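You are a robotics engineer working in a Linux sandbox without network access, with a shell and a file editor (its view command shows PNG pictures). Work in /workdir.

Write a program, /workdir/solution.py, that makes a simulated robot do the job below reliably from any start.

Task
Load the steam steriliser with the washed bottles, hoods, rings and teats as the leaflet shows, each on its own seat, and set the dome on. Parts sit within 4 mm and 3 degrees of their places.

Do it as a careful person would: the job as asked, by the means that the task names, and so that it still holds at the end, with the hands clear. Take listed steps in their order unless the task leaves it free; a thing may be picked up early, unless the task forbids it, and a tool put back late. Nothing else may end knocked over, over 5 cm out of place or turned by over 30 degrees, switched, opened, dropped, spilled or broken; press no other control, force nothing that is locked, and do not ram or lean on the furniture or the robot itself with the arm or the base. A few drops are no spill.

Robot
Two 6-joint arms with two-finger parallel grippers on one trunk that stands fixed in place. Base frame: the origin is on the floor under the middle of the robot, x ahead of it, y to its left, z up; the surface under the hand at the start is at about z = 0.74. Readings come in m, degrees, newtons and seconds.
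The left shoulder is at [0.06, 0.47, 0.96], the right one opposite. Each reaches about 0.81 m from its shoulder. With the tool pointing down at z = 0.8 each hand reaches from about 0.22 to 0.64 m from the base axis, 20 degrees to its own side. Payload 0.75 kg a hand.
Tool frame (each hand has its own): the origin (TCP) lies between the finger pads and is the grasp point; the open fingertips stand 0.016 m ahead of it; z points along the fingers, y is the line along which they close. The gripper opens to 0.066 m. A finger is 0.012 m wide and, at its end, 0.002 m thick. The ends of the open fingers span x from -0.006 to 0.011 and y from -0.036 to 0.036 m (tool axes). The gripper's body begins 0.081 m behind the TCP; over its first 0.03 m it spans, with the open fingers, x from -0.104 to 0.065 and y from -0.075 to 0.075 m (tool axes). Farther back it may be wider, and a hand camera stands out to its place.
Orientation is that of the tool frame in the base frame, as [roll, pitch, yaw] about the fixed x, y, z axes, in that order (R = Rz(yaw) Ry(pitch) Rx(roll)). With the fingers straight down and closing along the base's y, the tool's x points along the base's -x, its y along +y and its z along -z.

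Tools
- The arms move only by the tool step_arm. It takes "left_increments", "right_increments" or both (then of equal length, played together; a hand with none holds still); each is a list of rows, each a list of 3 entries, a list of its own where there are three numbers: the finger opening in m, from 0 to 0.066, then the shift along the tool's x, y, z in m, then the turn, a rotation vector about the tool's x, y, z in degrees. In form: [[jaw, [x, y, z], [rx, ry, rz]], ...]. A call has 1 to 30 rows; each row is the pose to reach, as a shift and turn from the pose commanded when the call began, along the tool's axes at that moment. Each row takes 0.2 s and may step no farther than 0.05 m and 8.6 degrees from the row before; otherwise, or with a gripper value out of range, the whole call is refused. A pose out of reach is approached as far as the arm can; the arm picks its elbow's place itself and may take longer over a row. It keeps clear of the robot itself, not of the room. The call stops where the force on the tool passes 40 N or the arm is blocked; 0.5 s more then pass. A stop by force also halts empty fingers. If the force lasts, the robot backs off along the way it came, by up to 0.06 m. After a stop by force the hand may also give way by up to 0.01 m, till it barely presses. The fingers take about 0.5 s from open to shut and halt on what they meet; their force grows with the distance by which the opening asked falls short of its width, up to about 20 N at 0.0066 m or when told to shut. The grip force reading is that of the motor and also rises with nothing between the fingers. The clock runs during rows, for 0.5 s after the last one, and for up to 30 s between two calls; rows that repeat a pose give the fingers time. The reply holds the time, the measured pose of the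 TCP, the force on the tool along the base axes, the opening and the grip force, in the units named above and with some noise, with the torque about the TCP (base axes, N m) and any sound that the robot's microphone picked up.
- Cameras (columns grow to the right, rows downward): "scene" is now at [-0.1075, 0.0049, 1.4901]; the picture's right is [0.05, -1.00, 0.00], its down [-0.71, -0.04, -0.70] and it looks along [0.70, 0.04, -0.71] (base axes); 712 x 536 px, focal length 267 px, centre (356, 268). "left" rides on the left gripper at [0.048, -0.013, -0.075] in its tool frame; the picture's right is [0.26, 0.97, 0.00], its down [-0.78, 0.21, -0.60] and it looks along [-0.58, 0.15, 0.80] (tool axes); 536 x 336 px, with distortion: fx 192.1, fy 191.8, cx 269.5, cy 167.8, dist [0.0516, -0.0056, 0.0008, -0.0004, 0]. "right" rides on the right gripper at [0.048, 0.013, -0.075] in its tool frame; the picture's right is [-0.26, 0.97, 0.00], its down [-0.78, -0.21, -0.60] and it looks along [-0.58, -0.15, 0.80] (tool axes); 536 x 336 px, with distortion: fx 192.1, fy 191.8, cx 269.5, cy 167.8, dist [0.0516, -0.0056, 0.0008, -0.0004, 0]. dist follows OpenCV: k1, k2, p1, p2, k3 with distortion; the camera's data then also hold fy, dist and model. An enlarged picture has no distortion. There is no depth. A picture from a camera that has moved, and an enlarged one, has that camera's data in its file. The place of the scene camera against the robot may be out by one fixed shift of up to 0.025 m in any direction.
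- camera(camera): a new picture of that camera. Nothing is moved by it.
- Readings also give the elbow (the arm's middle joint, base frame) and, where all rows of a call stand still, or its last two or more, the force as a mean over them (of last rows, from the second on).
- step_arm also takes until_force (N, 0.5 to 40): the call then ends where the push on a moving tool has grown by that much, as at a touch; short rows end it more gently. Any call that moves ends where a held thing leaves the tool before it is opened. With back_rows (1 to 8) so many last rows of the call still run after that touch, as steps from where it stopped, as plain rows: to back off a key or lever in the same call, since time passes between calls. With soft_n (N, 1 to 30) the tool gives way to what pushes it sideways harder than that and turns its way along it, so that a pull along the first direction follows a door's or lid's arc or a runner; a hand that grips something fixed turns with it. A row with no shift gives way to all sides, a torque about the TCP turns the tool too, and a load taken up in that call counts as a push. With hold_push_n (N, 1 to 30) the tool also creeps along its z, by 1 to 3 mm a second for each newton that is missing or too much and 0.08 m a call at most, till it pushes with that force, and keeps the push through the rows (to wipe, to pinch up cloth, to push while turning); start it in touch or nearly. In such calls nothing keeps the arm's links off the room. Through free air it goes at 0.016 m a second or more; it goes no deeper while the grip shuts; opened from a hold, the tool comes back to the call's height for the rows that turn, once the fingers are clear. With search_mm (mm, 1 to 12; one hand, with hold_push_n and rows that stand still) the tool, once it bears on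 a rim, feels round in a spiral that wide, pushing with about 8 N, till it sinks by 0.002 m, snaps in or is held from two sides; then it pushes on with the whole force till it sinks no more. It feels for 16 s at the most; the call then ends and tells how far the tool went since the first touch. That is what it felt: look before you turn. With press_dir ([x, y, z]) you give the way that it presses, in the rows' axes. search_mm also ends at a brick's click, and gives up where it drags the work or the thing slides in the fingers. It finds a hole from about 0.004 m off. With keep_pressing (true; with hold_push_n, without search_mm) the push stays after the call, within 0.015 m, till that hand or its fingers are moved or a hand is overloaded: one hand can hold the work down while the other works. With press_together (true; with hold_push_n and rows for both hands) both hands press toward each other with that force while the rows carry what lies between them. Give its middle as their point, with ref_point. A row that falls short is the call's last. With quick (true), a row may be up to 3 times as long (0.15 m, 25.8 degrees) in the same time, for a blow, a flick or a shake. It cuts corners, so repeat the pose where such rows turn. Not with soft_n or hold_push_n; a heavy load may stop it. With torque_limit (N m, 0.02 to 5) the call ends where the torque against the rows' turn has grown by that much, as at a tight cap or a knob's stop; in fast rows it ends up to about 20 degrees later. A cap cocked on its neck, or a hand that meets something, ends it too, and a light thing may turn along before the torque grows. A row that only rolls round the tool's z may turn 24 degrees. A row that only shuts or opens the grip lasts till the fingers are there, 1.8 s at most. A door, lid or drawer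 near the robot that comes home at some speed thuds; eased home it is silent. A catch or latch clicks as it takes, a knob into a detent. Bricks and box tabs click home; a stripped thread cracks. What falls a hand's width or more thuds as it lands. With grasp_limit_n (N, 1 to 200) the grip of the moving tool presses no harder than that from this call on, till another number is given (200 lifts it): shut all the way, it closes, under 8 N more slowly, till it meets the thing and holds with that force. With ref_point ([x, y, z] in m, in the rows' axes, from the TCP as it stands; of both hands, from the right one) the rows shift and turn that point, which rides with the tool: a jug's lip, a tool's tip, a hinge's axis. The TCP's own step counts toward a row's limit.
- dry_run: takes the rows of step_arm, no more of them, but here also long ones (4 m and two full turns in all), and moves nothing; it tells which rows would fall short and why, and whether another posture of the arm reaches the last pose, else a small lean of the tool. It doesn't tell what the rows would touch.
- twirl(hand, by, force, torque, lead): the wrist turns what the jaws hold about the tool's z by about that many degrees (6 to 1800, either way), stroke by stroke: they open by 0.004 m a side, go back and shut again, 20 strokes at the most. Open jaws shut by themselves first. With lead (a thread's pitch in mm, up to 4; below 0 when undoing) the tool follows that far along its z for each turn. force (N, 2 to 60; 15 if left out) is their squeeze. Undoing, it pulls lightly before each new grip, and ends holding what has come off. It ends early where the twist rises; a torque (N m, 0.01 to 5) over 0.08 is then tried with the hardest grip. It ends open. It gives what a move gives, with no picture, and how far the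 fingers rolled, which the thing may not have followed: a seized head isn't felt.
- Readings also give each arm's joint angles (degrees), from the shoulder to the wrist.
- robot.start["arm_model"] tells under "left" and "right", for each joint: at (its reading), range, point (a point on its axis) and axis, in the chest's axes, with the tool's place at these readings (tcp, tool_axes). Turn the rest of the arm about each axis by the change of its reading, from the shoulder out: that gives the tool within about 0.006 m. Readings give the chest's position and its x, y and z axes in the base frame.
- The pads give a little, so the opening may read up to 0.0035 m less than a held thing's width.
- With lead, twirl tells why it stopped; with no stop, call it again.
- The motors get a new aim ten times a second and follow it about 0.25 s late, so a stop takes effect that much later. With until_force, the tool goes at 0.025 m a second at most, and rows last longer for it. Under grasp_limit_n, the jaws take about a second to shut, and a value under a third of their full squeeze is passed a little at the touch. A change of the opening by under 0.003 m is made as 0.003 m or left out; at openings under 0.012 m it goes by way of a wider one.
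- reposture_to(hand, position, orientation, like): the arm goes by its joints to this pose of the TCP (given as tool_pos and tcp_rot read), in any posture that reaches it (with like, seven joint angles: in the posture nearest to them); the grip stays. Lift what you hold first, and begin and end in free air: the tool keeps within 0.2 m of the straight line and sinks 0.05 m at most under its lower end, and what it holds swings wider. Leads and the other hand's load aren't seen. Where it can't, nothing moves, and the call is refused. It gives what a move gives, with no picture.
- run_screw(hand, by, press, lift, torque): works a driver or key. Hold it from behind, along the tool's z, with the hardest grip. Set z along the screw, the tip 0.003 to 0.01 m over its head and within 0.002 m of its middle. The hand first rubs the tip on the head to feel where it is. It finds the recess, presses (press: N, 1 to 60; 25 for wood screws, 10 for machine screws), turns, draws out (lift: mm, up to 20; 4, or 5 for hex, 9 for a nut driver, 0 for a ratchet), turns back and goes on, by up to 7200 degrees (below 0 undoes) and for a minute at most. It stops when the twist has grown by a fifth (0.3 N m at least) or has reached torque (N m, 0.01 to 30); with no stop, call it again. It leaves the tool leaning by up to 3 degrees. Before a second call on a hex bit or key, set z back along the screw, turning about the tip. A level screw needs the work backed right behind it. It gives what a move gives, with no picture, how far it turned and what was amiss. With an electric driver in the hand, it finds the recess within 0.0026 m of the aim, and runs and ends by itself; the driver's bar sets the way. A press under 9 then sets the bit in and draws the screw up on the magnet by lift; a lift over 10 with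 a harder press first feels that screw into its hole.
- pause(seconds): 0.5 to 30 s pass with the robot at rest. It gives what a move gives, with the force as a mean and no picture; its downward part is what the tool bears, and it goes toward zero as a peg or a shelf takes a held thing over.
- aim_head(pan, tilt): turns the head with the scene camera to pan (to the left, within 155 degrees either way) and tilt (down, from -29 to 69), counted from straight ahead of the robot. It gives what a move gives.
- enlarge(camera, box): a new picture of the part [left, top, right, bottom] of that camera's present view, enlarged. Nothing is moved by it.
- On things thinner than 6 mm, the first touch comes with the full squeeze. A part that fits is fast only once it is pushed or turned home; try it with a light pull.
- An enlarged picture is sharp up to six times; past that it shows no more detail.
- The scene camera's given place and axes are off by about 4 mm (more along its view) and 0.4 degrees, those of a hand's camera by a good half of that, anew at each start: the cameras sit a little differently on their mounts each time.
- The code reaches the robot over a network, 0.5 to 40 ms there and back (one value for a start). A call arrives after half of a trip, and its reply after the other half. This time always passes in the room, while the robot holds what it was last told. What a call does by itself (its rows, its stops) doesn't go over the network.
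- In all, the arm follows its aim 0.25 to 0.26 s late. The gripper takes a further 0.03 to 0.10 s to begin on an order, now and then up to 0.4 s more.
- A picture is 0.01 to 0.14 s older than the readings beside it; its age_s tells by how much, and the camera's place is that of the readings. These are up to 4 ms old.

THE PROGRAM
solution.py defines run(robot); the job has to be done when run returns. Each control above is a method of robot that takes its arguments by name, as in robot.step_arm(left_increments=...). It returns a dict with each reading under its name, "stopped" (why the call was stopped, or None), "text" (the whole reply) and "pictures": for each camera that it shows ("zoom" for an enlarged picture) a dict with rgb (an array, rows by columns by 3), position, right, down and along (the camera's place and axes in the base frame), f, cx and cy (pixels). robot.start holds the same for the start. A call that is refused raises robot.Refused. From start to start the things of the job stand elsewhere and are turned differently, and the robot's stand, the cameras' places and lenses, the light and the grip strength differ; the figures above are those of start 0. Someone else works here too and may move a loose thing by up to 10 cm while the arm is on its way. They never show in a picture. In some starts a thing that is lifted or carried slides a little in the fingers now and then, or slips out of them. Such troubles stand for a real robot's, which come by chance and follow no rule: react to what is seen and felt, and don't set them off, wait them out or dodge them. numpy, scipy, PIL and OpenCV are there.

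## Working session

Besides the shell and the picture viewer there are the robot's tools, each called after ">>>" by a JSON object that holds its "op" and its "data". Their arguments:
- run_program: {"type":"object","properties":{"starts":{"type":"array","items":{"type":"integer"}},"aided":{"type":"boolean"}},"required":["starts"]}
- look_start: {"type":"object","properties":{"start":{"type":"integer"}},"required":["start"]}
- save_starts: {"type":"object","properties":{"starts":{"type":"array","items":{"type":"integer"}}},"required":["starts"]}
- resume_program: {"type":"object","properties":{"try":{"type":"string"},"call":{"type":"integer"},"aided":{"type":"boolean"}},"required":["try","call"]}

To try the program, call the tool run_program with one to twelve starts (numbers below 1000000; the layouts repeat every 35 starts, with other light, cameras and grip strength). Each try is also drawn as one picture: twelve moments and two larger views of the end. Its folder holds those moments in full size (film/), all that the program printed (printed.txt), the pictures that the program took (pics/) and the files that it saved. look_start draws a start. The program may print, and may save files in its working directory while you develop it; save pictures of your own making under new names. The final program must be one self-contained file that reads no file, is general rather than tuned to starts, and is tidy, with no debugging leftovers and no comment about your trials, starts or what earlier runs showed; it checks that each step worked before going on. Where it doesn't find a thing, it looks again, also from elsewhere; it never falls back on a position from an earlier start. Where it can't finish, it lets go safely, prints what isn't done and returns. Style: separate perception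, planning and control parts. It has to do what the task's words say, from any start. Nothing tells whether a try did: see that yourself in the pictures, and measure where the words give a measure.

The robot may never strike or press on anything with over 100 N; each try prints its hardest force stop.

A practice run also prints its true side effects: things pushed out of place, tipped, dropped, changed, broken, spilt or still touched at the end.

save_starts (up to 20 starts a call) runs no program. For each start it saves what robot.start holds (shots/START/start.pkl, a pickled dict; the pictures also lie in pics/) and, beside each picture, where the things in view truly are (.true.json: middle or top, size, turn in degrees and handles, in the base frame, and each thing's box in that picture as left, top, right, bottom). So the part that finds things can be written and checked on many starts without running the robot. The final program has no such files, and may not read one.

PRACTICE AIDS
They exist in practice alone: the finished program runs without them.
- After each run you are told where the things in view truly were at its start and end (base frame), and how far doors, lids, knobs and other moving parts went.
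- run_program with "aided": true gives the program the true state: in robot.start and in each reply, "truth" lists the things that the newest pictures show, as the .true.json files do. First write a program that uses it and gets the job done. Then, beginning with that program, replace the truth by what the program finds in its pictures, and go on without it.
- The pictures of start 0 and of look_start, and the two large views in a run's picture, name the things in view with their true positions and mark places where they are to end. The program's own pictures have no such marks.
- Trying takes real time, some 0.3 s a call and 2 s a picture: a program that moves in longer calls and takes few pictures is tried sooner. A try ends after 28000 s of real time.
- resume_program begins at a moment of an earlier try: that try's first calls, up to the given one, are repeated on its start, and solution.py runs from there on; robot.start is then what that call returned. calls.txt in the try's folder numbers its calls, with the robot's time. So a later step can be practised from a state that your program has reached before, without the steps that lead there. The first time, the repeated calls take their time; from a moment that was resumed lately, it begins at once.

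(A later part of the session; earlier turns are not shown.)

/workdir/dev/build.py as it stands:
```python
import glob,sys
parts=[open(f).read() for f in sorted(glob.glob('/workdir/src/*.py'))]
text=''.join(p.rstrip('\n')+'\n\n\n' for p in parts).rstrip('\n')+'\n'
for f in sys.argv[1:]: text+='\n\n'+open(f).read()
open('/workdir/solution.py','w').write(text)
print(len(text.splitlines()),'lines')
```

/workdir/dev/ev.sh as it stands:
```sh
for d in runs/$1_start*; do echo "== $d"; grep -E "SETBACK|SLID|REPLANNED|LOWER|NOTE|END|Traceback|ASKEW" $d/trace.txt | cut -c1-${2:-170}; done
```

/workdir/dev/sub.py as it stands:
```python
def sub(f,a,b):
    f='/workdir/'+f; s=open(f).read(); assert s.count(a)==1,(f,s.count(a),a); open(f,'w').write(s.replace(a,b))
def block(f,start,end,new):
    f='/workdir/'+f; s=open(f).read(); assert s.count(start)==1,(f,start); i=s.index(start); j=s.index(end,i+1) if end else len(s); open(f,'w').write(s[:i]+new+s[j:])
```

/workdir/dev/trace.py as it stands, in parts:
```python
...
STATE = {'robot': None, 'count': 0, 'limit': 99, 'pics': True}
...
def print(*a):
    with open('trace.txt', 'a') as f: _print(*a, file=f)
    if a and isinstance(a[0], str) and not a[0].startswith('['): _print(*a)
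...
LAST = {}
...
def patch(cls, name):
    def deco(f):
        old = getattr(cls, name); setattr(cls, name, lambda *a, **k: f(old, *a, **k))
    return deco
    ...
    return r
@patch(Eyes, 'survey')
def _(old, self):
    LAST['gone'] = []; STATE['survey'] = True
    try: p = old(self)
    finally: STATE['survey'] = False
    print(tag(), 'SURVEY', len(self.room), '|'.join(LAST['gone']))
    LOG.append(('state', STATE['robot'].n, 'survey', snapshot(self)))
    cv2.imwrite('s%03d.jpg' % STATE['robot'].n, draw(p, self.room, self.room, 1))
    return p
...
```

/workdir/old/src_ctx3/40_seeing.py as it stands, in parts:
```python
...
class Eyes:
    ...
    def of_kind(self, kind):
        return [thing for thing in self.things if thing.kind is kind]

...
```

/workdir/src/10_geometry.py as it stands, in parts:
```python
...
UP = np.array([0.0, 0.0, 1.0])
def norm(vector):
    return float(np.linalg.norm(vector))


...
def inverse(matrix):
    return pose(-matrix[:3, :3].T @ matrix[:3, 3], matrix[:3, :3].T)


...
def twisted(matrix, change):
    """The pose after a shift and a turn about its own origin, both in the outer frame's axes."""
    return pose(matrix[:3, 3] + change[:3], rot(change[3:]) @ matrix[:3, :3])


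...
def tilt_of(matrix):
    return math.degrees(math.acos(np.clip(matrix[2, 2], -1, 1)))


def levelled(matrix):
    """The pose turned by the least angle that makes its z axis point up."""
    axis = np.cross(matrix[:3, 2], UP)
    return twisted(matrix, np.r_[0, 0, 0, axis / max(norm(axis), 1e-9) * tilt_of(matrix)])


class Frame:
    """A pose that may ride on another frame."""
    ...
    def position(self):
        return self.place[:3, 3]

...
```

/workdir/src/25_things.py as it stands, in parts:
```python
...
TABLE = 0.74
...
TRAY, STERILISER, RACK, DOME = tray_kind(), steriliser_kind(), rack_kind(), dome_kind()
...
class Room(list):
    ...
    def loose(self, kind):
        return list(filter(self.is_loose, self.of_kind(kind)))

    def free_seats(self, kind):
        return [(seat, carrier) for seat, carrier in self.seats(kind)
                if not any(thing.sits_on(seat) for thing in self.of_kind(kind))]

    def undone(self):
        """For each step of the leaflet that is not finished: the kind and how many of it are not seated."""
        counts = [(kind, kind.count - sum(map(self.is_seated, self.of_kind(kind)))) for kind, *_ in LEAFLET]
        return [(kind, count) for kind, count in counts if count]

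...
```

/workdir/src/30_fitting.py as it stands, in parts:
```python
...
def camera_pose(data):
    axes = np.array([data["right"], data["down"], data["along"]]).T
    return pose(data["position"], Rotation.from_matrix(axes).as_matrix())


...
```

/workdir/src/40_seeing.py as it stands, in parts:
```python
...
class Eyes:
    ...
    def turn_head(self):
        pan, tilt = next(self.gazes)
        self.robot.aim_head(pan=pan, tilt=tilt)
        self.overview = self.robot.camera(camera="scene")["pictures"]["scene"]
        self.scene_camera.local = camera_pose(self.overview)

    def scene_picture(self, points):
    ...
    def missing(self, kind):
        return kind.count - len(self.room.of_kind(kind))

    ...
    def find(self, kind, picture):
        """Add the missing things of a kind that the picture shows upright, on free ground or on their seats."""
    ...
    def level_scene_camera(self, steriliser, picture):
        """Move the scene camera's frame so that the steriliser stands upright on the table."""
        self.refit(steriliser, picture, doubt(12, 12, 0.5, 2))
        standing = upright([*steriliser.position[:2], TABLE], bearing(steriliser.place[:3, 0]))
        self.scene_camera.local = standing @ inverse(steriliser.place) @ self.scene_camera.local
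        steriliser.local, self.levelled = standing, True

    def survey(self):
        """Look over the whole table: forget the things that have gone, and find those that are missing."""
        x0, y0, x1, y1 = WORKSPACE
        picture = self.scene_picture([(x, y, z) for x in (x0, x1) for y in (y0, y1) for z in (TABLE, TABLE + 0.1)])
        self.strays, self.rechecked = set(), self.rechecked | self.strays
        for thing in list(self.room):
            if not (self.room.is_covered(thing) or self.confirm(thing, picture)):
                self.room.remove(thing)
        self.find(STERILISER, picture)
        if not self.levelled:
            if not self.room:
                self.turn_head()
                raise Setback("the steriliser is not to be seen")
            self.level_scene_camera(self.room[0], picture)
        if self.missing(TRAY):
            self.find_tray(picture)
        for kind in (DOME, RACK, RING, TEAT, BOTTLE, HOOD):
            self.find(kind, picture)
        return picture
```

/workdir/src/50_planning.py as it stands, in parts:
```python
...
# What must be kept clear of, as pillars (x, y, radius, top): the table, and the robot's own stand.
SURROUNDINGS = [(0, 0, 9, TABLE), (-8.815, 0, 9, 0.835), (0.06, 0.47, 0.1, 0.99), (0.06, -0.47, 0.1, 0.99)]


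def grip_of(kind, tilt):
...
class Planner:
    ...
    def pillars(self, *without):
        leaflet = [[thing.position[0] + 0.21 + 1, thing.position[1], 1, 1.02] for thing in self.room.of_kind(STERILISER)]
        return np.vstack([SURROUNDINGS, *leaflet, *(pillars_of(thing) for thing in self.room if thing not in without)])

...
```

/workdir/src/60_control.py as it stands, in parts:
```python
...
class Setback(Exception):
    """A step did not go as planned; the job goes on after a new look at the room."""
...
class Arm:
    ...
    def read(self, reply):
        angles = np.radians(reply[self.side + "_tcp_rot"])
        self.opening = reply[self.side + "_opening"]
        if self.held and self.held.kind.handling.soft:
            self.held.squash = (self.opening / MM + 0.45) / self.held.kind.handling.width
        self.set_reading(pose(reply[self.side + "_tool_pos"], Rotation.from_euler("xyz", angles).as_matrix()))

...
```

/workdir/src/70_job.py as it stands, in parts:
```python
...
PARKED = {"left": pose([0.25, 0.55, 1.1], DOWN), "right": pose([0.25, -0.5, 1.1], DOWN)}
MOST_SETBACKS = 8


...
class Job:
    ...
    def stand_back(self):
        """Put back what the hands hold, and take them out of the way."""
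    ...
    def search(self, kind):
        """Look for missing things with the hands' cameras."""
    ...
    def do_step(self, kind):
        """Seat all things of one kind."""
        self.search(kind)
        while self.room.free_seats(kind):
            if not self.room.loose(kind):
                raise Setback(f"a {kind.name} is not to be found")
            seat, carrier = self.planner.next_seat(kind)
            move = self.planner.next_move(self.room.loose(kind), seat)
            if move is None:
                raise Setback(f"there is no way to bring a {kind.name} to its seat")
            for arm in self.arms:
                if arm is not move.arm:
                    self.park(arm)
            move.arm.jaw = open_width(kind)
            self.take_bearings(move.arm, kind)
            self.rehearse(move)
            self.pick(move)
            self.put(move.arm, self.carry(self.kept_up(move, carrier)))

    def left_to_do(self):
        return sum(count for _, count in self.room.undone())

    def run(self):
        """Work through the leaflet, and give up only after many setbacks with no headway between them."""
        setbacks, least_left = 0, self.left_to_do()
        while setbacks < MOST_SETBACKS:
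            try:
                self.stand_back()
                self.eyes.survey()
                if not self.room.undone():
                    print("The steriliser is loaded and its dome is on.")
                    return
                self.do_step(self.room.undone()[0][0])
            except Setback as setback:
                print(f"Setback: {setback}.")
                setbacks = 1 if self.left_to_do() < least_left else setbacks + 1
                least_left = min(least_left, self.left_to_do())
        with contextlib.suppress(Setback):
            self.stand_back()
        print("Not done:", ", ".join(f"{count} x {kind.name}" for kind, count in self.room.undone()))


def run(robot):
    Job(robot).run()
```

```bash
cd /workdir && cp -r src old/src_ctx8a && python3 - <<'E'
exec(open('/workdir/dev/sub.py').read())
sub('src/10_geometry.py','''def levelled(matrix):
    """The pose turned by the least angle that makes its z axis point up."""
    axis = np.cross(matrix[:3, 2], UP)
    return twisted(matrix, np.r_[0, 0, 0, axis / max(norm(axis), 1e-9) * tilt_of(matrix)])


''','')
sub('src/40_seeing.py','''        self.find(STERILISER, picture)
        if not self.levelled:
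            if not self.room:
                self.turn_head()
                raise Setback("the steriliser is not to be seen")
            self.level_scene_camera(self.room[0], picture)
''','''        self.find(STERILISER, picture)
        if self.missing(STERILISER):
            self.turn_head()
            raise Setback("the steriliser is not to be seen")
        if not self.levelled:
            self.level_scene_camera(self.room[0], picture)
''')
sub('src/40_seeing.py','''            self.find(kind, picture)
        return picture
''','''            self.find(kind, picture)
''')
sub('src/50_planning.py','''SURROUNDINGS = [(0, 0, 9, TABLE), (-8.815, 0, 9, 0.835), (0.06, 0.47, 0.1, 0.99), (0.06, -0.47, 0.1, 0.99)]
''','''SURROUNDINGS = [(0, 0, 9, TABLE), (-8.815, 0, 9, 0.835), (0.06, 0.47, 0.1, 0.99), (0.06, -0.47, 0.1, 0.99)]
BEHIND_STERILISER = np.array([1.21, 0, 1, 1.02])       # the room left for the leaflet, counted from the steriliser's axis
''')
sub('src/50_planning.py','''        leaflet = [[thing.position[0] + 0.21 + 1, thing.position[1], 1, 1.02] for thing in self.room.of_kind(STERILISER)]
''','''        leaflet = [BEHIND_STERILISER + [*thing.position[:2], 0, 0] for thing in self.room.of_kind(STERILISER)]
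''')
sub('src/70_job.py','MOST_SETBACKS = 8\n','MOST_IDLE_ROUNDS = 8\n')
sub('src/70_job.py','''        """Seat all things of one kind."""
        self.search(kind)
        while self.room.free_seats(kind):
            if not self.room.loose(kind):
''','''        """Seat all things of one kind; each takes one move, or two if it is handed on."""
        self.search(kind)
        for _ in range(2 * kind.count):
            if not self.room.free_seats(kind):
                return
            if not self.room.loose(kind):
''')
s=open('src/70_job.py').read()
a=s.index('    def left_to_do(self):'); b=s.index('        with contextlib.suppress(Setback):')
s=s[:a]+'''    def run(self):
        """Work through the leaflet, with a new look after each step or setback; give up after many rounds without headway."""
        idle_rounds, least_left = 0, math.inf
        while idle_rounds < MOST_IDLE_ROUNDS:
            try:
                self.stand_back()
                self.eyes.survey()
                if not self.room.undone():
                    print("The steriliser is loaded and its dome is on.")
                    return
                self.do_step(self.room.undone()[0][0])
            except Setback as setback:
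                print(f"Setback: {setback}.")
            left = sum(count for _, count in self.room.undone())
            idle_rounds, least_left = 0 if left < least_left else idle_rounds + 1, min(left, least_left)
'''+s[b:]
open('src/70_job.py','w').write(s)
sub('dev/trace.py','''    try: p = old(self)
    finally: STATE['survey'] = False
''','''    try: old(self); p = LAST['scene']
    finally: STATE['survey'] = False
''')
sub('dev/trace.py','''@patch(Eyes, 'survey')
''','''@patch(Eyes, 'scene_picture')
def _(old, self, points):
    LAST['scene'] = old(self, points); return LAST['scene']
@patch(Eyes, 'survey')
''')
E
sed -n '/def do_step/,$p' src/70_job.py; python3 dev/build.py dev/hooks.py dev/trace.py && python3 -c "import solution" && awk '{ if (length($0)>128) print FILENAME": "FNR }' src/*.py; df -h /workdir | tail -1; du -sh runs
```

```text
    def do_step(self, kind):
        """Seat all things of one kind; each takes one move, or two if it is handed on."""
        self.search(kind)
        for _ in range(2 * kind.count):
            if not self.room.free_seats(kind):
                return
            if not self.room.loose(kind):
                raise Setback(f"a {kind.name} is not to be found")
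            seat, carrier = self.planner.next_seat(kind)
            move = self.planner.next_move(self.room.loose(kind), seat)
            if move is None:
                raise Setback(f"there is no way to bring a {kind.name} to its seat")
            for arm in self.arms:
                if arm is not move.arm:
                    self.park(arm)
            move.arm.jaw = open_width(kind)
            self.take_bearings(move.arm, kind)
            self.rehearse(move)
            self.pick(move)
            self.put(move.arm, self.carry(self.kept_up(move, carrier)))

    def run(self):
        """Work through the leaflet, with a new look after each step or setback; give up after many rounds without headway."""
        idle_rounds, least_left = 0, math.inf
        while idle_rounds < MOST_IDLE_ROUNDS:
            try:
                self.stand_back()
                self.eyes.survey()
                if not self.room.undone():
                    print("The steriliser is loaded and its dome is on.")
                    return
                self.do_step(self.room.undone()[0][0])
            except Setback as setback:
                print(f"Setback: {setback}.")
            left = sum(count for _, count in self.room.undone())
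            idle_rounds, least_left = 0 if left < least_left else idle_rounds + 1, min(left, least_left)
        with contextlib.suppress(Setback):
            self.stand_back()
        print("Not done:", ", ".join(f"{count} x {kind.name}" for kind, count in self.room.undone()))


def run(robot):
    Job(robot).run()
1819 lines
/dev/vda        252G  6.3G   75G   8% /
4.8G	runs
```

```bash
cd /workdir && python3 - <<'E'
exec(open('/workdir/dev/sub.py').read())
sub('src/40_seeing.py','''        pan, tilt = next(self.gazes)
        self.robot.aim_head(pan=pan, tilt=tilt)
        self.overview = self.robot.camera(camera="scene")["pictures"]["scene"]
        self.scene_camera.local = camera_pose(self.overview)
''','''        correction = self.scene_camera.local @ inverse(camera_pose(self.overview))
        pan, tilt = next(self.gazes)
        self.robot.aim_head(pan=pan, tilt=tilt)
        self.overview = self.robot.camera(camera="scene")["pictures"]["scene"]
        self.scene_camera.local = correction @ camera_pose(self.overview)
''')
E
python3 dev/build.py dev/hooks.py dev/trace.py && python3 -c "import solution"
```

```text
1820 lines
```

>>> {"op": "run_program", "data": {"starts": [50,52,53,54,70,71,72,73,74,75]}}

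```text
start 50: the program ran to its end; ended at 767 s after 609 calls; force stops 0; side effects: none; picture: runs/028_start50/film.png
truly, at the start (base frame, m): steam steriliser middle [0.426, 0.1, 0.832], turned -90.0 degrees; purple washed hood middle [0.461, 0.516, 0.767], turned -90.0 degrees; purple washed ring middle [0.387, 0.516, 0.754], turned -90.0 degrees; purple washed bottle middle [0.543, 0.442, 0.79], turned 90.0 degrees; amber teat middle [0.319, 0.516, 0.765], turned -90.0 degrees; purple washed hood middle [0.461, 0.442, 0.767], turned -90.0 degrees; purple washed ring middle [0.387, 0.442, 0.754], turned -90.0 degrees; amber teat middle [0.319, 0.442, 0.765], turned -90.0 degrees; purple washed bottle middle [0.543, 0.516, 0.79], turned 90.0 degrees; purple washed bottle middle [0.543, 0.368, 0.79], turned 90.0 degrees; purple washed hood middle [0.461, 0.368, 0.767], turned -90.0 degrees; purple washed ring middle [0.387, 0.368, 0.754], turned -90.0 degrees; upper rack middle [0.342, -0.143, 0.762], turned -91.0 degrees; amber teat middle [0.319, 0.368, 0.765], turned -90.0 degrees; purple washed bottle middle [0.543, 0.294, 0.79], turned 90.0 degrees; purple washed hood middle [0.461, 0.294, 0.767], turned -90.0 degrees
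truly, at the end (base frame, m): steam steriliser middle [0.426, 0.1, 0.832], turned -90.0 degrees; purple washed ring middle [0.426, 0.165, 0.912], turned -110.0 degrees; amber teat middle [0.38, 0.146, 0.925], turned -80.0 degrees; purple washed hood middle [0.427, 0.028, 0.823], turned -25.0 degrees; purple washed ring middle [0.426, 0.039, 0.912], turned -111.0 degrees; amber teat middle [0.379, 0.055, 0.925], turned -120.0 degrees; purple washed bottle middle [0.374, 0.049, 0.846], turned 140.0 degrees; purple washed ring middle [0.488, 0.1, 0.912], turned -90.0 degrees; upper rack middle [0.425, 0.101, 0.921], turned -90.0 degrees; amber teat middle [0.471, 0.147, 0.925], turned -121.0 degrees; purple washed bottle middle [0.376, 0.151, 0.846], turned 91.0 degrees; purple washed hood middle [0.354, 0.099, 0.823], turned -41.0 degrees; steriliser dome middle [0.426, 0.099, 0.893], turned -57.0 degrees; purple washed ring middle [0.362, 0.102, 0.912], turned -100.0 degrees; amber teat middle [0.472, 0.055, 0.925], turned -81.0 degrees; drying tray middle [0.431, 0.405, 0.757], turned -90.0 degrees
The steriliser is loaded and its dome is on.
END [609 767s] real 960

start 52: the program ran to its end; ended at 767 s after 594 calls; force stops 0; side effects: none; picture: runs/028_start52/film.png
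truly, at the start (base frame, m): steam steriliser middle [0.376, 0.05, 0.832], turned -90.0 degrees; purple washed hood middle [0.416, 0.468, 0.767], turned -87.0 degrees; purple washed ring middle [0.343, 0.464, 0.754], turned -87.0 degrees; purple washed bottle middle [0.502, 0.399, 0.79], turned 93.0 degrees; amber teat middle [0.275, 0.46, 0.765], turned -87.0 degrees; purple washed hood middle [0.421, 0.394, 0.767], turned -87.0 degrees; purple washed ring middle [0.347, 0.39, 0.754], turned -87.0 degrees; amber teat middle [0.279, 0.386, 0.765], turned -87.0 degrees; purple washed bottle middle [0.498, 0.472, 0.79], turned 93.0 degrees; purple washed bottle middle [0.507, 0.325, 0.79], turned 93.0 degrees; purple washed hood middle [0.425, 0.32, 0.767], turned -87.0 degrees; purple washed ring middle [0.351, 0.316, 0.754], turned -87.0 degrees; upper rack middle [0.296, -0.185, 0.762], turned -90.0 degrees; amber teat middle [0.283, 0.312, 0.765], turned -87.0 degrees; purple washed bottle middle [0.511, 0.251, 0.79], turned 93.0 degrees; purple washed hood middle [0.429, 0.246, 0.767], turned -87.0 degrees
truly, at the end (base frame, m): steam steriliser middle [0.376, 0.05, 0.832], turned -90.0 degrees; purple washed hood middle [0.377, -0.022, 0.823], turned -7.0 degrees; purple washed ring middle [0.314, 0.05, 0.912], turned -167.0 degrees; purple washed bottle middle [0.326, -0.001, 0.846], turned 124.0 degrees; amber teat middle [0.331, 0.096, 0.925], turned 158.0 degrees; purple washed ring middle [0.375, -0.013, 0.912], turned -168.0 degrees; amber teat middle [0.423, 0.096, 0.925], turned -124.0 degrees; purple washed bottle middle [0.427, 0.0, 0.846], turned 103.0 degrees; purple washed hood middle [0.305, 0.051, 0.823], turned -37.0 degrees; purple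 washed ring middle [0.439, 0.05, 0.912], turned -88.0 degrees; upper rack middle [0.377, 0.05, 0.921], turned -90.0 degrees; amber teat middle [0.422, 0.004, 0.925], turned -132.0 degrees; purple washed bottle middle [0.324, 0.101, 0.846], turned 93.0 degrees; purple washed hood middle [0.376, 0.121, 0.823], turned -117.0 degrees; steriliser dome middle [0.377, 0.05, 0.893], turned -67.0 degrees; purple washed ring middle [0.377, 0.114, 0.912], turned -87.0 degrees
Setback: the right arm was stopped: stopped in row 20 (right hand): the held thing left the tool; the commanded pose is now the measured one.
The steriliser is loaded and its dome is on.
NOTE 532 stopped in row 20 (right hand): the held thing left the tool; the commanded pose is now the measured one []
END [594 767s] real 964

start 53: the program ran to its end; ended at 767 s after 592 calls; force stops 0; side effects: none; picture: runs/028_start53/film.png
truly, at the start (base frame, m): steam steriliser middle [0.376, 0.1, 0.832], turned -90.0 degrees; purple washed hood middle [0.421, 0.512, 0.767], turned -90.0 degrees; purple washed ring middle [0.347, 0.513, 0.754], turned -90.0 degrees; purple washed bottle middle [0.502, 0.438, 0.79], turned 90.0 degrees; amber teat middle [0.279, 0.513, 0.765], turned -90.0 degrees; purple washed hood middle [0.42, 0.438, 0.767], turned -90.0 degrees; purple washed ring middle [0.346, 0.439, 0.754], turned -90.0 degrees; amber teat middle [0.278, 0.439, 0.765], turned -90.0 degrees; purple washed bottle middle [0.503, 0.512, 0.79], turned 90.0 degrees; purple washed bottle middle [0.502, 0.364, 0.79], turned 90.0 degrees; purple washed hood middle [0.42, 0.364, 0.767], turned -90.0 degrees; purple washed ring middle [0.346, 0.365, 0.754], turned -90.0 degrees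; upper rack middle [0.296, -0.147, 0.762], turned -90.0 degrees; amber teat middle [0.278, 0.365, 0.765], turned -90.0 degrees; purple washed bottle middle [0.501, 0.29, 0.79], turned 90.0 degrees; purple washed hood middle [0.419, 0.29, 0.767], turned -90.0 degrees
truly, at the end (base frame, m): steam steriliser middle [0.376, 0.1, 0.832], turned -90.0 degrees; purple washed hood middle [0.376, 0.03, 0.823], turned 20.0 degrees; purple washed ring middle [0.313, 0.101, 0.912], turned -171.0 degrees; purple washed bottle middle [0.326, 0.151, 0.846], turned 61.0 degrees; amber teat middle [0.421, 0.147, 0.925], turned -140.0 degrees; purple washed ring middle [0.375, 0.038, 0.912], turned -90.0 degrees; amber teat middle [0.421, 0.054, 0.925], turned -61.0 degrees; purple washed bottle middle [0.326, 0.05, 0.846], turned 40.0 degrees; purple washed hood middle [0.305, 0.1, 0.823], turned -40.0 degrees; purple washed ring middle [0.438, 0.1, 0.912], turned -91.0 degrees; upper rack middle [0.375, 0.1, 0.921], turned -90.0 degrees; amber teat middle [0.328, 0.055, 0.925], turned -108.0 degrees; purple washed hood middle [0.376, 0.171, 0.823], turned -120.0 degrees; steriliser dome middle [0.376, 0.101, 0.893], turned -80.0 degrees; purple washed ring middle [0.376, 0.163, 0.912], turned -30.0 degrees; amber teat middle [0.33, 0.147, 0.925], turned 169.0 degrees
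The steriliser is loaded and its dome is on.
END [592 766s] real 956

start 54: the program ran to its end; ended at 787 s after 669 calls; force stops 0; side effects: none; picture: runs/028_start54/film.png
truly, at the start (base frame, m): steam steriliser middle [0.426, 0.15, 0.832], turned -90.0 degrees; purple washed hood middle [0.46, 0.569, 0.767], turned 12.0 degrees; purple washed ring middle [0.394, 0.561, 0.754], turned -92.0 degrees; purple washed bottle middle [0.547, 0.482, 0.79], turned 88.0 degrees; amber teat middle [0.326, 0.563, 0.765], turned -92.0 degrees; purple washed hood middle [0.466, 0.485, 0.767], turned -92.0 degrees; purple washed ring middle [0.392, 0.487, 0.754], turned -92.0 degrees; amber teat middle [0.324, 0.489, 0.765], turned -92.0 degrees; purple washed bottle middle [0.55, 0.556, 0.79], turned 88.0 degrees; purple washed bottle middle [0.545, 0.408, 0.79], turned 88.0 degrees; purple washed hood middle [0.463, 0.411, 0.767], turned -92.0 degrees; purple washed ring middle [0.389, 0.413, 0.754], turned -92.0 degrees; upper rack middle [0.336, -0.077, 0.762], turned -89.0 degrees; amber teat middle [0.321, 0.416, 0.765], turned -92.0 degrees; purple washed bottle middle [0.543, 0.334, 0.79], turned 88.0 degrees; purple washed hood middle [0.461, 0.337, 0.767], turned -92.0 degrees
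truly, at the end (base frame, m): steam steriliser middle [0.496, 0.119, 0.832], turned -90.0 degrees; purple washed ring middle [0.494, 0.057, 0.912], turned 177.0 degrees; amber teat middle [0.54, 0.072, 0.925], turned -73.0 degrees; purple washed ring middle [0.497, 0.182, 0.912], turned -83.0 degrees; amber teat middle [0.542, 0.165, 0.925], turned -82.0 degrees; purple washed bottle middle [0.445, 0.067, 0.846], turned 137.0 degrees; purple washed hood middle [0.426, 0.119, 0.823], turned -121.0 degrees; purple washed ring middle [0.433, 0.12, 0.912], turned -103.0 degrees; upper rack middle [0.496, 0.119, 0.921], turned -91.0 degrees; amber teat middle [0.45, 0.166, 0.925], turned -53.0 degrees; purple washed bottle middle [0.445, 0.17, 0.846], turned 88.0 degrees; purple washed hood middle [0.496, 0.048, 0.823], turned -112.0 degrees; steriliser dome middle [0.497, 0.119, 0.893], turned -80.0 degrees; purple washed ring middle [0.56, 0.119, 0.912], turned -83.0 degrees; amber teat middle [0.448, 0.075, 0.925], turned -73.0 degrees; drying tray middle [0.434, 0.449, 0.757], turned -92.0 degrees
Setback: a loose thing is not seen where it was, and may be in the way.
The steriliser is loaded and its dome is on.
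END [669 787s] real 996

start 70: the program ran to its end; ended at 743 s after 586 calls; force stops 0; side effects: none; picture: runs/028_start70/film.png
truly, at the start (base frame, m): steam steriliser middle [0.476, 0.05, 0.832], turned -90.0 degrees; purple washed hood middle [0.512, 0.467, 0.767], turned -86.0 degrees; purple washed ring middle [0.438, 0.462, 0.754], turned -86.0 degrees; purple washed bottle middle [0.599, 0.399, 0.79], turned 94.0 degrees; amber teat middle [0.37, 0.457, 0.765], turned -86.0 degrees; purple washed hood middle [0.517, 0.393, 0.767], turned -86.0 degrees; purple washed ring middle [0.443, 0.388, 0.754], turned -86.0 degrees; amber teat middle [0.375, 0.384, 0.765], turned -86.0 degrees; purple washed bottle middle [0.594, 0.473, 0.79], turned 94.0 degrees; purple washed bottle middle [0.604, 0.325, 0.79], turned 94.0 degrees; purple washed hood middle [0.522, 0.319, 0.767], turned -86.0 degrees; purple washed ring middle [0.448, 0.314, 0.754], turned -86.0 degrees; upper rack middle [0.396, -0.185, 0.762], turned -90.0 degrees; amber teat middle [0.38, 0.31, 0.765], turned -86.0 degrees; purple washed bottle middle [0.609, 0.251, 0.79], turned 94.0 degrees; purple washed hood middle [0.527, 0.245, 0.767], turned -86.0 degrees
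truly, at the end (base frame, m): steam steriliser middle [0.476, 0.05, 0.832], turned -90.0 degrees; purple washed hood middle [0.476, -0.022, 0.823], turned -7.0 degrees; purple washed ring middle [0.476, 0.112, 0.912], turned -175.0 degrees; purple washed bottle middle [0.425, -0.002, 0.846], turned 124.0 degrees; amber teat middle [0.522, 0.095, 0.925], turned -77.0 degrees; purple washed ring middle [0.412, 0.05, 0.912], turned -96.0 degrees; amber teat middle [0.43, 0.004, 0.925], turned -165.0 degrees; purple washed hood middle [0.405, 0.049, 0.823], turned -36.0 degrees; purple washed ring middle [0.539, 0.05, 0.912], turned -75.0 degrees; upper rack middle [0.476, 0.05, 0.921], turned -90.0 degrees; amber teat middle [0.521, 0.003, 0.925], turned -117.0 degrees; purple washed bottle middle [0.424, 0.101, 0.846], turned 84.0 degrees; steriliser dome middle [0.477, 0.05, 0.893], turned -90.0 degrees; purple washed ring middle [0.476, -0.014, 0.912], turned 14.0 degrees; amber teat middle [0.43, 0.096, 0.925], turned -26.0 degrees
The steriliser is loaded and its dome is on.
END [586 742s] real 939

start 71: the program ran to its end; ended at 769 s after 615 calls; force stops 0; side effects: none; picture: runs/028_start71/film.png
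truly, at the start (base frame, m): steam steriliser middle [0.426, 0.1, 0.832], turned -90.0 degrees; purple washed hood middle [0.461, 0.516, 0.767], turned -90.0 degrees; purple washed ring middle [0.387, 0.516, 0.754], turned -90.0 degrees; purple washed bottle middle [0.543, 0.442, 0.79], turned 90.0 degrees; amber teat middle [0.319, 0.516, 0.765], turned -90.0 degrees; purple washed hood middle [0.461, 0.442, 0.767], turned -90.0 degrees; purple washed ring middle [0.387, 0.442, 0.754], turned -90.0 degrees; amber teat middle [0.319, 0.442, 0.765], turned -90.0 degrees; purple washed bottle middle [0.543, 0.516, 0.79], turned 90.0 degrees; purple washed bottle middle [0.543, 0.368, 0.79], turned 90.0 degrees; purple washed hood middle [0.461, 0.368, 0.767], turned -90.0 degrees; purple washed ring middle [0.387, 0.368, 0.754], turned -90.0 degrees; upper rack middle [0.346, -0.135, 0.762], turned -90.0 degrees; amber teat middle [0.319, 0.368, 0.765], turned -90.0 degrees; purple washed bottle middle [0.543, 0.294, 0.79], turned 90.0 degrees; purple washed hood middle [0.461, 0.294, 0.767], turned -90.0 degrees
truly, at the end (base frame, m): steam steriliser middle [0.426, 0.1, 0.832], turned -90.0 degrees; purple washed hood middle [0.427, 0.029, 0.823], turned -11.0 degrees; purple washed ring middle [0.428, 0.162, 0.912], turned -111.0 degrees; purple washed bottle middle [0.375, 0.051, 0.846], turned 140.0 degrees; amber teat middle [0.38, 0.147, 0.925], turned -81.0 degrees; purple washed ring middle [0.363, 0.101, 0.912], turned 179.0 degrees; amber teat middle [0.379, 0.055, 0.925], turned -109.0 degrees; purple washed hood middle [0.355, 0.1, 0.823], turned -40.0 degrees; purple washed ring middle [0.425, 0.038, 0.912], turned 39.0 degrees; upper rack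 middle [0.426, 0.1, 0.921], turned -91.0 degrees; amber teat middle [0.471, 0.052, 0.925], turned -81.0 degrees; purple washed bottle middle [0.375, 0.152, 0.846], turned 80.0 degrees; steriliser dome middle [0.425, 0.1, 0.893], turned -80.0 degrees; purple washed ring middle [0.489, 0.098, 0.912], turned -91.0 degrees; amber teat middle [0.473, 0.145, 0.925], turned -111.0 degrees; drying tray middle [0.431, 0.405, 0.757], turned -90.0 degrees
The steriliser is loaded and its dome is on.
END [615 769s] real 964

start 72: the program ran to its end; ended at 769 s after 610 calls; force stops 0; side effects: none; picture: runs/028_start72/film.png
truly, at the start (base frame, m): steam steriliser middle [0.376, 0.05, 0.832], turned -90.0 degrees; purple washed hood middle [0.411, 0.466, 0.767], turned -90.0 degrees; purple washed ring middle [0.337, 0.466, 0.754], turned -90.0 degrees; purple washed bottle middle [0.493, 0.392, 0.79], turned 90.0 degrees; amber teat middle [0.269, 0.466, 0.765], turned -90.0 degrees; purple washed hood middle [0.411, 0.392, 0.767], turned -90.0 degrees; purple washed ring middle [0.337, 0.392, 0.754], turned -90.0 degrees; amber teat middle [0.269, 0.392, 0.765], turned -90.0 degrees; purple washed bottle middle [0.493, 0.466, 0.79], turned 90.0 degrees; purple washed bottle middle [0.493, 0.318, 0.79], turned 90.0 degrees; purple washed hood middle [0.411, 0.318, 0.767], turned -90.0 degrees; purple washed ring middle [0.337, 0.318, 0.754], turned -90.0 degrees; upper rack middle [0.296, -0.185, 0.762], turned -90.0 degrees; amber teat middle [0.269, 0.318, 0.765], turned -90.0 degrees; purple washed bottle middle [0.493, 0.244, 0.79], turned 90.0 degrees; purple washed hood middle [0.411, 0.244, 0.767], turned -90.0 degrees
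truly, at the end (base frame, m): steam steriliser middle [0.376, 0.05, 0.832], turned -90.0 degrees; purple washed hood middle [0.378, -0.021, 0.823], turned 0.0 degrees; purple washed ring middle [0.313, 0.051, 0.912], turned -161.0 degrees; purple washed bottle middle [0.324, -0.001, 0.846], turned 128.0 degrees; amber teat middle [0.331, 0.097, 0.925], turned -140.0 degrees; purple washed ring middle [0.439, 0.048, 0.912], turned 2.0 degrees; amber teat middle [0.422, 0.096, 0.925], turned -127.0 degrees; purple washed hood middle [0.306, 0.05, 0.823], turned -40.0 degrees; purple washed ring middle [0.376, -0.013, 0.912], turned 39.0 degrees; upper rack middle [0.376, 0.05, 0.921], turned -91.0 degrees; amber teat middle [0.329, 0.004, 0.925], turned -100.0 degrees; purple washed bottle middle [0.326, 0.101, 0.846], turned 90.0 degrees; purple washed hood middle [0.377, 0.121, 0.823], turned 180.0 degrees; steriliser dome middle [0.375, 0.05, 0.893], turned -77.0 degrees; purple washed ring middle [0.377, 0.114, 0.912], turned -11.0 degrees; amber teat middle [0.421, 0.003, 0.925], turned -100.0 degrees
The steriliser is loaded and its dome is on.
END [610 769s] real 979

start 73: the program ran to its end; ended at 690 s after 546 calls; force stops 0; side effects: none; picture: runs/028_start73/film.png
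truly, at the start (base frame, m): steam steriliser middle [0.376, 0.1, 0.832], turned -90.0 degrees; purple washed hood middle [0.418, 0.511, 0.767], turned -90.0 degrees; purple washed ring middle [0.344, 0.511, 0.754], turned -90.0 degrees; purple washed bottle middle [0.5, 0.437, 0.79], turned 90.0 degrees; amber teat middle [0.276, 0.511, 0.765], turned -90.0 degrees; purple washed hood middle [0.418, 0.437, 0.767], turned -90.0 degrees; purple washed ring middle [0.344, 0.437, 0.754], turned -90.0 degrees; amber teat middle [0.276, 0.437, 0.765], turned -90.0 degrees; purple washed bottle middle [0.5, 0.511, 0.79], turned 90.0 degrees; purple washed bottle middle [0.5, 0.363, 0.79], turned 90.0 degrees; purple washed hood middle [0.418, 0.363, 0.767], turned -90.0 degrees; purple washed ring middle [0.344, 0.363, 0.754], turned -90.0 degrees; upper rack middle [0.286, -0.151, 0.762], turned -89.0 degrees; amber teat middle [0.276, 0.363, 0.765], turned -90.0 degrees; purple washed bottle middle [0.5, 0.289, 0.79], turned 90.0 degrees; purple washed hood middle [0.418, 0.289, 0.767], turned -90.0 degrees
truly, at the end (base frame, m): steam steriliser middle [0.376, 0.1, 0.832], turned -90.0 degrees; purple washed hood middle [0.376, 0.03, 0.823], turned 29.0 degrees; purple washed ring middle [0.312, 0.101, 0.912], turned -162.0 degrees; amber teat middle [0.33, 0.146, 0.925], turned -141.0 degrees; purple washed ring middle [0.375, 0.036, 0.912], turned -82.0 degrees; amber teat middle [0.422, 0.145, 0.925], turned -41.0 degrees; purple washed bottle middle [0.325, 0.049, 0.846], turned 130.0 degrees; purple washed bottle middle [0.326, 0.151, 0.846], turned 69.0 degrees; purple washed hood middle [0.305, 0.1, 0.823], turned -41.0 degrees; purple washed ring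 middle [0.438, 0.098, 0.912], turned -92.0 degrees; upper rack middle [0.375, 0.1, 0.921], turned -91.0 degrees; amber teat middle [0.42, 0.054, 0.925], turned 169.0 degrees; steriliser dome middle [0.377, 0.1, 0.893], turned -58.0 degrees; purple washed ring middle [0.377, 0.162, 0.912], turned -31.0 degrees; amber teat middle [0.328, 0.054, 0.925], turned -112.0 degrees; drying tray middle [0.388, 0.4, 0.757], turned -90.0 degrees
The steriliser is loaded and its dome is on.
END [546 690s] real 880

start 74: the program ran to its end; ended at 758 s after 603 calls; force stops 0; side effects: none; picture: runs/028_start74/film.png
truly, at the start (base frame, m): steam steriliser middle [0.476, 0.05, 0.832], turned -90.0 degrees; purple washed hood middle [0.51, 0.466, 0.767], turned -88.0 degrees; purple washed ring middle [0.436, 0.464, 0.754], turned -88.0 degrees; purple washed bottle middle [0.595, 0.395, 0.79], turned 92.0 degrees; amber teat middle [0.369, 0.462, 0.765], turned -88.0 degrees; purple washed hood middle [0.513, 0.392, 0.767], turned -88.0 degrees; purple washed ring middle [0.439, 0.39, 0.754], turned -88.0 degrees; amber teat middle [0.371, 0.388, 0.765], turned -88.0 degrees; purple washed bottle middle [0.592, 0.469, 0.79], turned 92.0 degrees; purple washed bottle middle [0.597, 0.321, 0.79], turned 92.0 degrees; purple washed hood middle [0.515, 0.318, 0.767], turned -88.0 degrees; purple washed ring middle [0.441, 0.316, 0.754], turned -88.0 degrees; upper rack middle [0.396, -0.185, 0.762], turned -90.0 degrees; amber teat middle [0.374, 0.314, 0.765], turned -88.0 degrees; purple washed bottle middle [0.6, 0.247, 0.79], turned 92.0 degrees; purple washed hood middle [0.518, 0.244, 0.767], turned -88.0 degrees
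truly, at the end (base frame, m): steam steriliser middle [0.476, 0.05, 0.832], turned -90.0 degrees; purple washed hood middle [0.478, -0.022, 0.823], turned -8.0 degrees; purple washed ring middle [0.473, 0.113, 0.912], turned -176.0 degrees; purple washed bottle middle [0.425, 0.0, 0.846], turned 113.0 degrees; amber teat middle [0.429, 0.094, 0.925], turned -46.0 degrees; purple washed ring middle [0.413, 0.05, 0.912], turned -96.0 degrees; amber teat middle [0.432, 0.002, 0.925], turned -177.0 degrees; purple washed hood middle [0.406, 0.049, 0.823], turned -38.0 degrees; purple washed ring middle [0.478, -0.012, 0.912], turned 17.0 degrees; upper rack middle [0.476, 0.05, 0.921], turned -88.0 degrees; amber teat middle [0.522, 0.005, 0.925], turned -126.0 degrees; purple washed bottle middle [0.426, 0.1, 0.846], turned 83.0 degrees; purple washed hood middle [0.476, 0.121, 0.823], turned -138.0 degrees; steriliser dome middle [0.477, 0.049, 0.893], turned -55.0 degrees; purple washed ring middle [0.539, 0.053, 0.912], turned -77.0 degrees; amber teat middle [0.52, 0.097, 0.925], turned -46.0 degrees
Setback: a loose thing is not seen where it was, and may be in the way.
The steriliser is loaded and its dome is on.
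END [603 758s] real 955

start 75: the program ran to its end; ended at 784 s after 650 calls; force stops 0; side effects: none; picture: runs/028_start75/film.png
truly, at the start (base frame, m): steam steriliser middle [0.476, 0.1, 0.832], turned -90.0 degrees; purple washed hood middle [0.506, 0.508, 0.767], turned -90.0 degrees; purple washed ring middle [0.432, 0.507, 0.754], turned -90.0 degrees; purple washed bottle middle [0.588, 0.434, 0.79], turned 90.0 degrees; amber teat middle [0.364, 0.507, 0.765], turned -90.0 degrees; purple washed hood middle [0.506, 0.434, 0.767], turned -90.0 degrees; purple washed ring middle [0.432, 0.433, 0.754], turned -90.0 degrees; amber teat middle [0.364, 0.433, 0.765], turned -90.0 degrees; purple washed bottle middle [0.588, 0.508, 0.79], turned 90.0 degrees; purple washed bottle middle [0.588, 0.36, 0.79], turned 90.0 degrees; purple washed hood middle [0.506, 0.36, 0.767], turned -90.0 degrees; purple washed ring middle [0.432, 0.359, 0.754], turned -90.0 degrees; upper rack middle [0.39, -0.14, 0.762], turned -89.0 degrees; amber teat middle [0.364, 0.359, 0.765], turned -90.0 degrees; purple washed bottle middle [0.589, 0.286, 0.79], turned 90.0 degrees; purple washed hood middle [0.507, 0.286, 0.767], turned -90.0 degrees
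truly, at the end (base frame, m): steam steriliser middle [0.476, 0.1, 0.832], turned -90.0 degrees; purple washed ring middle [0.413, 0.099, 0.912], turned -160.0 degrees; amber teat middle [0.43, 0.145, 0.925], turned -79.0 degrees; purple washed hood middle [0.477, 0.029, 0.823], turned -50.0 degrees; purple washed ring middle [0.476, 0.162, 0.912], turned -89.0 degrees; amber teat middle [0.43, 0.053, 0.925], turned -90.0 degrees; purple washed bottle middle [0.425, 0.051, 0.846], turned 131.0 degrees; purple washed ring middle [0.538, 0.1, 0.912], turned -80.0 degrees; upper rack middle [0.476, 0.1, 0.921], turned -90.0 degrees; amber teat middle [0.521, 0.054, 0.925], turned -80.0 degrees; purple washed bottle middle [0.424, 0.152, 0.846], turned 90.0 degrees; purple washed hood middle [0.405, 0.1, 0.823], turned -29.0 degrees; steriliser dome middle [0.474, 0.099, 0.893], turned -70.0 degrees; purple washed ring middle [0.476, 0.037, 0.912], turned 38.0 degrees; amber teat middle [0.521, 0.145, 0.925], turned -90.0 degrees; drying tray middle [0.476, 0.396, 0.757], turned -90.0 degrees
The steriliser is loaded and its dome is on.
END [650 784s] real 987
```

```bash
cd /workdir && bash dev/ev.sh 028 200
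```

```text
== runs/028_start50
[62 99s]   inhand hood True SLID sup 0.64 chi 0.6 (0.5 -0.1 0.0 0.0 0.4 -0.0) sup 0.88 chi 0.6 (1.1 0.0 1.8 0.1 4.4 -0.0) n 42 sq 1.000
END [609 767s] real 960
== runs/028_start52
[24 53s]   inhand hood True SLID sup 0.64 chi 0.7 (0.3 -0.0 0.3 0.0 0.4 -0.0) sup 0.86 chi 0.1 (0.5 -0.1 -0.4 0.1 1.1 -0.2) n 44 sq 1.000
[532 702s] SETBACK the right arm was stopped: stopped in row 20 (right hand): the held thing left the tool; the commanded pose is now the measured one
NOTE 532 stopped in row 20 (right hand): the held thing left the tool; the commanded pose is now the measured one []
END [594 767s] real 964
== runs/028_start53
END [592 766s] real 956
== runs/028_start54
[47 74s] SETBACK a loose thing is not seen where it was, and may be in the way
END [669 787s] real 996
== runs/028_start70
[67 108s]   inhand hood True SLID sup 0.41 chi 3.0 (-1.8 0.5 -0.5 0.0 0.7 -0.0) sup 0.81 chi 0.8 (-0.1 -0.7 -1.9 0.7 5.7 -0.9) n 39 sq 1.000
END [586 742s] real 939
== runs/028_start71
END [615 769s] real 964
== runs/028_start72
[26 55s]   inhand hood True SLID sup 0.70 chi 0.5 (0.1 -0.1 -0.1 -0.0 0.5 0.0) sup 0.86 chi 0.6 (0.6 -0.9 -2.0 0.5 1.0 -0.6) n 44 sq 1.000
END [610 769s] real 979
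== runs/028_start73
END [546 690s] real 880
== runs/028_start74
[282 384s] SETBACK a loose thing is not seen where it was, and may be in the way
END [603 758s] real 955
== runs/028_start75
END [650 784s] real 987
```

```bash
cd /workdir && head -60 runs/028_start54/trace.txt | cut -c1-330
```

```text
[1 4s]   travel l True sigma 21.8 left (0.7 2.3 1.0 0.7 0.3 0.1)
[2 10s]   travel r True sigma 21.6 left (1.9 1.5 3.2 -1.6 -0.1 -0.1)
[14 10s]   refit steriliser  scene True sup 0.88 n 969 chi 0.7 (-1.0 0.1 0.8 0.2 0.3 0.1) sd (0.4 0.1 0.3 0.0 0.1 0.1)
[14 10s] SURVEY 20 
[15 23s]   travel l True sigma 26.5 left (-2.5 -2.0 -32.9 -0.6 1.0 0.3)
[16 23s] LOCK (0.81 0.81 0.81 0.81 0.81 0.81 0.81 0.81 0.81 0.81 0.81 0.81 0.81)
[16 23s]   orient l True sup 0.81 n 1665 chi 2.2 (2.1 12.3 0.4 1.9 -3.1 1.3) sd (0.2 0.2 0.3 0.0 0.1 0.0)
[16 23s] PICK hood left tilt 56 yaws -90 -90 (0.458 0.584 0.744) -> (0.566 0.134 0.800)
[17 33s]   travel l True sigma 14.6 left (-4.8 4.4 -31.0 0.8 0.7 0.3)
[18 33s]   orient l True sup 0.62 n 1130 chi 2.4 (10.9 -2.3 -3.1 1.3 2.1 0.3) sd (0.2 0.1 0.1 0.0 0.1 0.0)
[18 33s]   refit hood   True sup 0.66 n 29 chi 0.0 (0.1 0.0 0.0 0.0 0.0 0.0) sd (0.3 0.5 0.7)
[19 36s]   travel l True sigma 2.7 left (-1.0 -0.1 -45.5 -0.3 0.0 0.2)
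[20 36s]   orient l True sup 0.68 n 931 chi 0.8 (-1.0 0.6 0.6 0.1 0.2 -0.0) sd (0.2 0.2 0.1 0.0 0.0 0.0)
[21 37s]   bring 1 calls, z 81.8 left (-1.3 -0.3 0.1 -0.2 0.3 0.1) F [0.1, 0.9, 2.3] jaw 60.9
[22 40s]   bring 1 calls, z 35.6 left (-0.6 0.7 -0.1 -0.1 0.4 0.1) F [-4.6, -3.7, 3.2] jaw 60.9
[23 40s]   orient l True sup 0.78 n 384 chi 1.3 (-0.7 -0.2 -0.4 -0.1 0.0 0.1) sd (0.2 0.2 0.1 0.0 0.0 0.0)
[23 40s]   refit hood   True sup 0.61 n 27 chi 0.2 (-0.3 0.0 0.1 0.0 0.0 0.0) sd (0.2 0.6 0.3)
[24 42s]   jaw 0 {'grasp_limit_n': 10} -> 0.0477 8.8
[26 44s]   orient l True sup 0.73 n 310 chi 1.4 (-0.1 0.1 0.2 0.1 -0.0 -0.1) sd (0.2 0.2 0.1 0.1 0.0 0.1)
[26 44s]   inhand hood True  sup 0.86 chi 0.7 (0.4 -0.3 -0.0 0.3 0.2 -0.4) sup 0.86 chi 0.3 (0.5 -0.4 0.1 0.4 0.5 -0.6) n 44 sq 1.000
[27 44s]   carrier ste 0.90/0.90 0.1 (-0.1 -0.0 0.0 0.0 0.0 0.0)
[28 51s]   travel l True sigma 5.5 left (-0.6 -3.8 -103.7 -0.8 0.1 -0.1)
[29 51s]   orient l True sup 0.80 n 255 chi 1.3 (-3.3 -2.2 0.4 -0.8 0.4 -0.1) sd (0.2 0.3 0.2 0.0 0.1 0.1)
[29 51s]   inhand hood True  sup 0.84 chi 1.2 (0.7 -0.1 -0.3 0.2 1.0 -0.3) sup 0.82 chi 0.2 (0.8 -0.1 -0.7 0.2 1.3 -0.3) n 44 sq 1.000
[29 51s] PUT hood  grip error (-0.4 -0.3 -1.4 0.7 0.9 -0.6)
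[31 52s]   bring 2 calls, z 164.2 left (-1.5 -0.4 0.1 -0.2 0.2 0.1) F [-6.8, 3.0, 0.2] jaw 47.7
[35 59s]   bring 4 calls, z 71.2 left (-0.6 0.9 -2.5 0.1 0.3 0.3) F [1.1, -1.2, -4.2] jaw 47.7
[36 59s]   orient l True sup 0.58 n 159 chi 1.1 (0.3 0.1 -0.0 -0.2 -0.1 -0.1) sd (0.1 0.1 0.1 0.1 0.1 0.1)
[36 59s]   inhand hood True  sup 0.83 chi 1.1 (0.6 -0.3 -0.3 0.2 0.8 -0.3) sup 0.82 chi 0.5 (1.1 -0.7 -1.6 0.3 1.3 -0.4) n 41 sq 1.000
[37 60s]   bring 1 calls, z 71.2 left (-0.9 0.3 -0.9 0.2 0.1 -0.0) F [9.0, -1.8, -3.7] jaw 47.7
[38 60s]   orient l True sup 0.59 n 166 chi 1.1 (-0.1 0.1 0.2 -0.1 -0.0 0.0) sd (0.1 0.1 0.1 0.1 0.1 0.1)
[38 60s]   inhand hood True  sup 0.74 chi 1.1 (0.6 -0.1 -0.2 0.2 0.8 -0.2) sup 0.74 chi 0.2 (0.8 -0.2 -0.5 0.1 1.3 -0.2) n 39 sq 1.000
[39 61s]   bring 1 calls, z 61.7 left (-0.5 -0.1 -0.3 -0.1 0.1 -0.2) F [0.6, 0.5, 2.0] jaw 47.7
[40 61s]   orient l True sup 0.56 n 160 chi 0.7 (0.1 0.0 0.2 0.0 -0.0 0.0) sd (0.1 0.1 0.1 0.1 0.1 0.1)
[40 61s]   inhand hood True  sup 0.82 chi 0.8 (0.4 -0.2 -0.1 0.3 0.3 -0.4) sup 0.84 chi 0.5 (0.8 -0.7 -1.2 0.3 0.7 -0.5) n 33 sq 1.000
[41 63s]   jaw 0.061 {} -> 0.0606 0.0
[42 63s]   orient l True sup 0.54 n 151 chi 0.6 (0.0 -0.0 0.0 0.0 -0.0 0.0) sd (0.1 0.1 0.1 0.1 0.1 0.1)
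[42 63s] REST hood  level 0.78 askew 0.75 n 32 (0.4 0.3 0.2 0.0) askew (0.5 0.5 0.6 0.0) sd 0.5
[43 65s]   travel l True sigma 0.6 left (-1.6 0.9 -60.8 -0.1 -0.0 0.1)
[43 65s] PICK hood left tilt 50 yaws 20 -0 (0.459 0.352 0.744) -> (0.494 0.062 0.800)
[44 72s]   travel l True sigma 3.3 left (3.7 -2.2 -2.1 -0.4 -0.5 -0.0)
[45 72s]   orient l True sup 0.81 n 605 chi 0.7 (0.6 -1.7 -0.4 -0.2 0.1 -0.1) sd (0.1 0.1 0.2 0.1 0.1 0.0)
[45 72s]   refit hood   True sup 0.85 n 39 chi 0.1 (-0.0 0.2 0.1 0.0 0.0 0.0) sd (0.6 0.4 0.8)
[46 74s]   travel l True sigma 3.7 left (1.7 -1.4 -47.8 0.1 -0.6 -0.1)
[47 74s]   orient l True sup 0.82 n 325 chi 1.3 (1.5 -2.8 0.3 0.0 -0.3 -0.7) sd (0.2 0.3 0.2 0.1 0.1 0.1)
[47 74s] SETBACK a loose thing is not seen where it was, and may be in the way
Setback: a loose thing is not seen where it was, and may be in the way.
[48 80s]   travel l True sigma 2.8 left (0.7 1.8 2.5 1.0 -0.4 -0.2)
[60 80s] SURVEY 20 ste 0.89/0.90 0.1|tra 0.76/0.75 0.2|dom 0.94/0.95 0.2|rac 0.77/0.77 0.1|rin 0.94/0.93 0.0|rin 0.94/0.94 0.1|rin 0.95/0.95 0.0|rin 0.94/0.94 0.0|tea 0.75/0.78 0.0|tea 0.66/0.69 0.0|tea 0.71/0.72 0.0|tea 0.74/0.75 0.0|bot 0.81/0.81 0.0|bot 0.81/0.83 0.1|bot 0.75/0.76 0.1|bot 0.83/0.82 0.1|hoo* 0.71/0.71 0.9|hoo 
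[60 80s] PICK hood left tilt 50 yaws 20 -0 (0.459 0.352 0.744) -> (0.494 0.062 0.800)
[61 87s]   travel l True sigma 1.3 left (0.1 0.7 -16.5 -0.3 0.5 0.2)
[62 87s]   orient l True sup 0.85 n 700 chi 0.6 (0.0 0.2 0.1 -0.0 0.1 0.0) sd (0.1 0.1 0.1 0.0 0.1 0.0)
[62 87s]   refit hood   True sup 0.89 n 39 chi 0.1 (0.0 0.2 0.1 0.0 0.0 0.0) sd (0.5 0.3 0.8)
[63 90s]   travel l True sigma 1.6 left (-1.4 -0.5 -44.0 -0.4 -0.4 0.0)
[64 90s]   orient l True sup 0.82 n 307 chi 0.5 (-0.1 -0.2 -0.3 -0.1 -0.1 -0.0) sd (0.2 0.2 0.2 0.1 0.1 0.1)
[65 90s]   bring 1 calls, z 80.1 left (0.1 1.1 -0.9 0.1 0.2 0.2) F [3.3, -1.8, -5.0] jaw 60.6
[66 93s]   bring 1 calls, z 36.5 left (-0.7 -0.6 0.3 -0.0 -0.2 -0.1) F [-1.1, 2.0, 2.9] jaw 60.6
[67 93s]   orient l True sup 0.88 n 297 chi 1.0 (0.0 0.1 0.0 0.1 0.1 -0.1) sd (0.1 0.1 0.1 0.0 0.0 0.0)
[67 93s]   refit hood   True sup 0.89 n 39 chi 0.4 (-0.4 0.1 0.2 0.0 0.0 0.0) sd (0.5 0.3 0.3)
[68 95s]   jaw 0 {'grasp_limit_n': 10} -> 0.048 9.2
```

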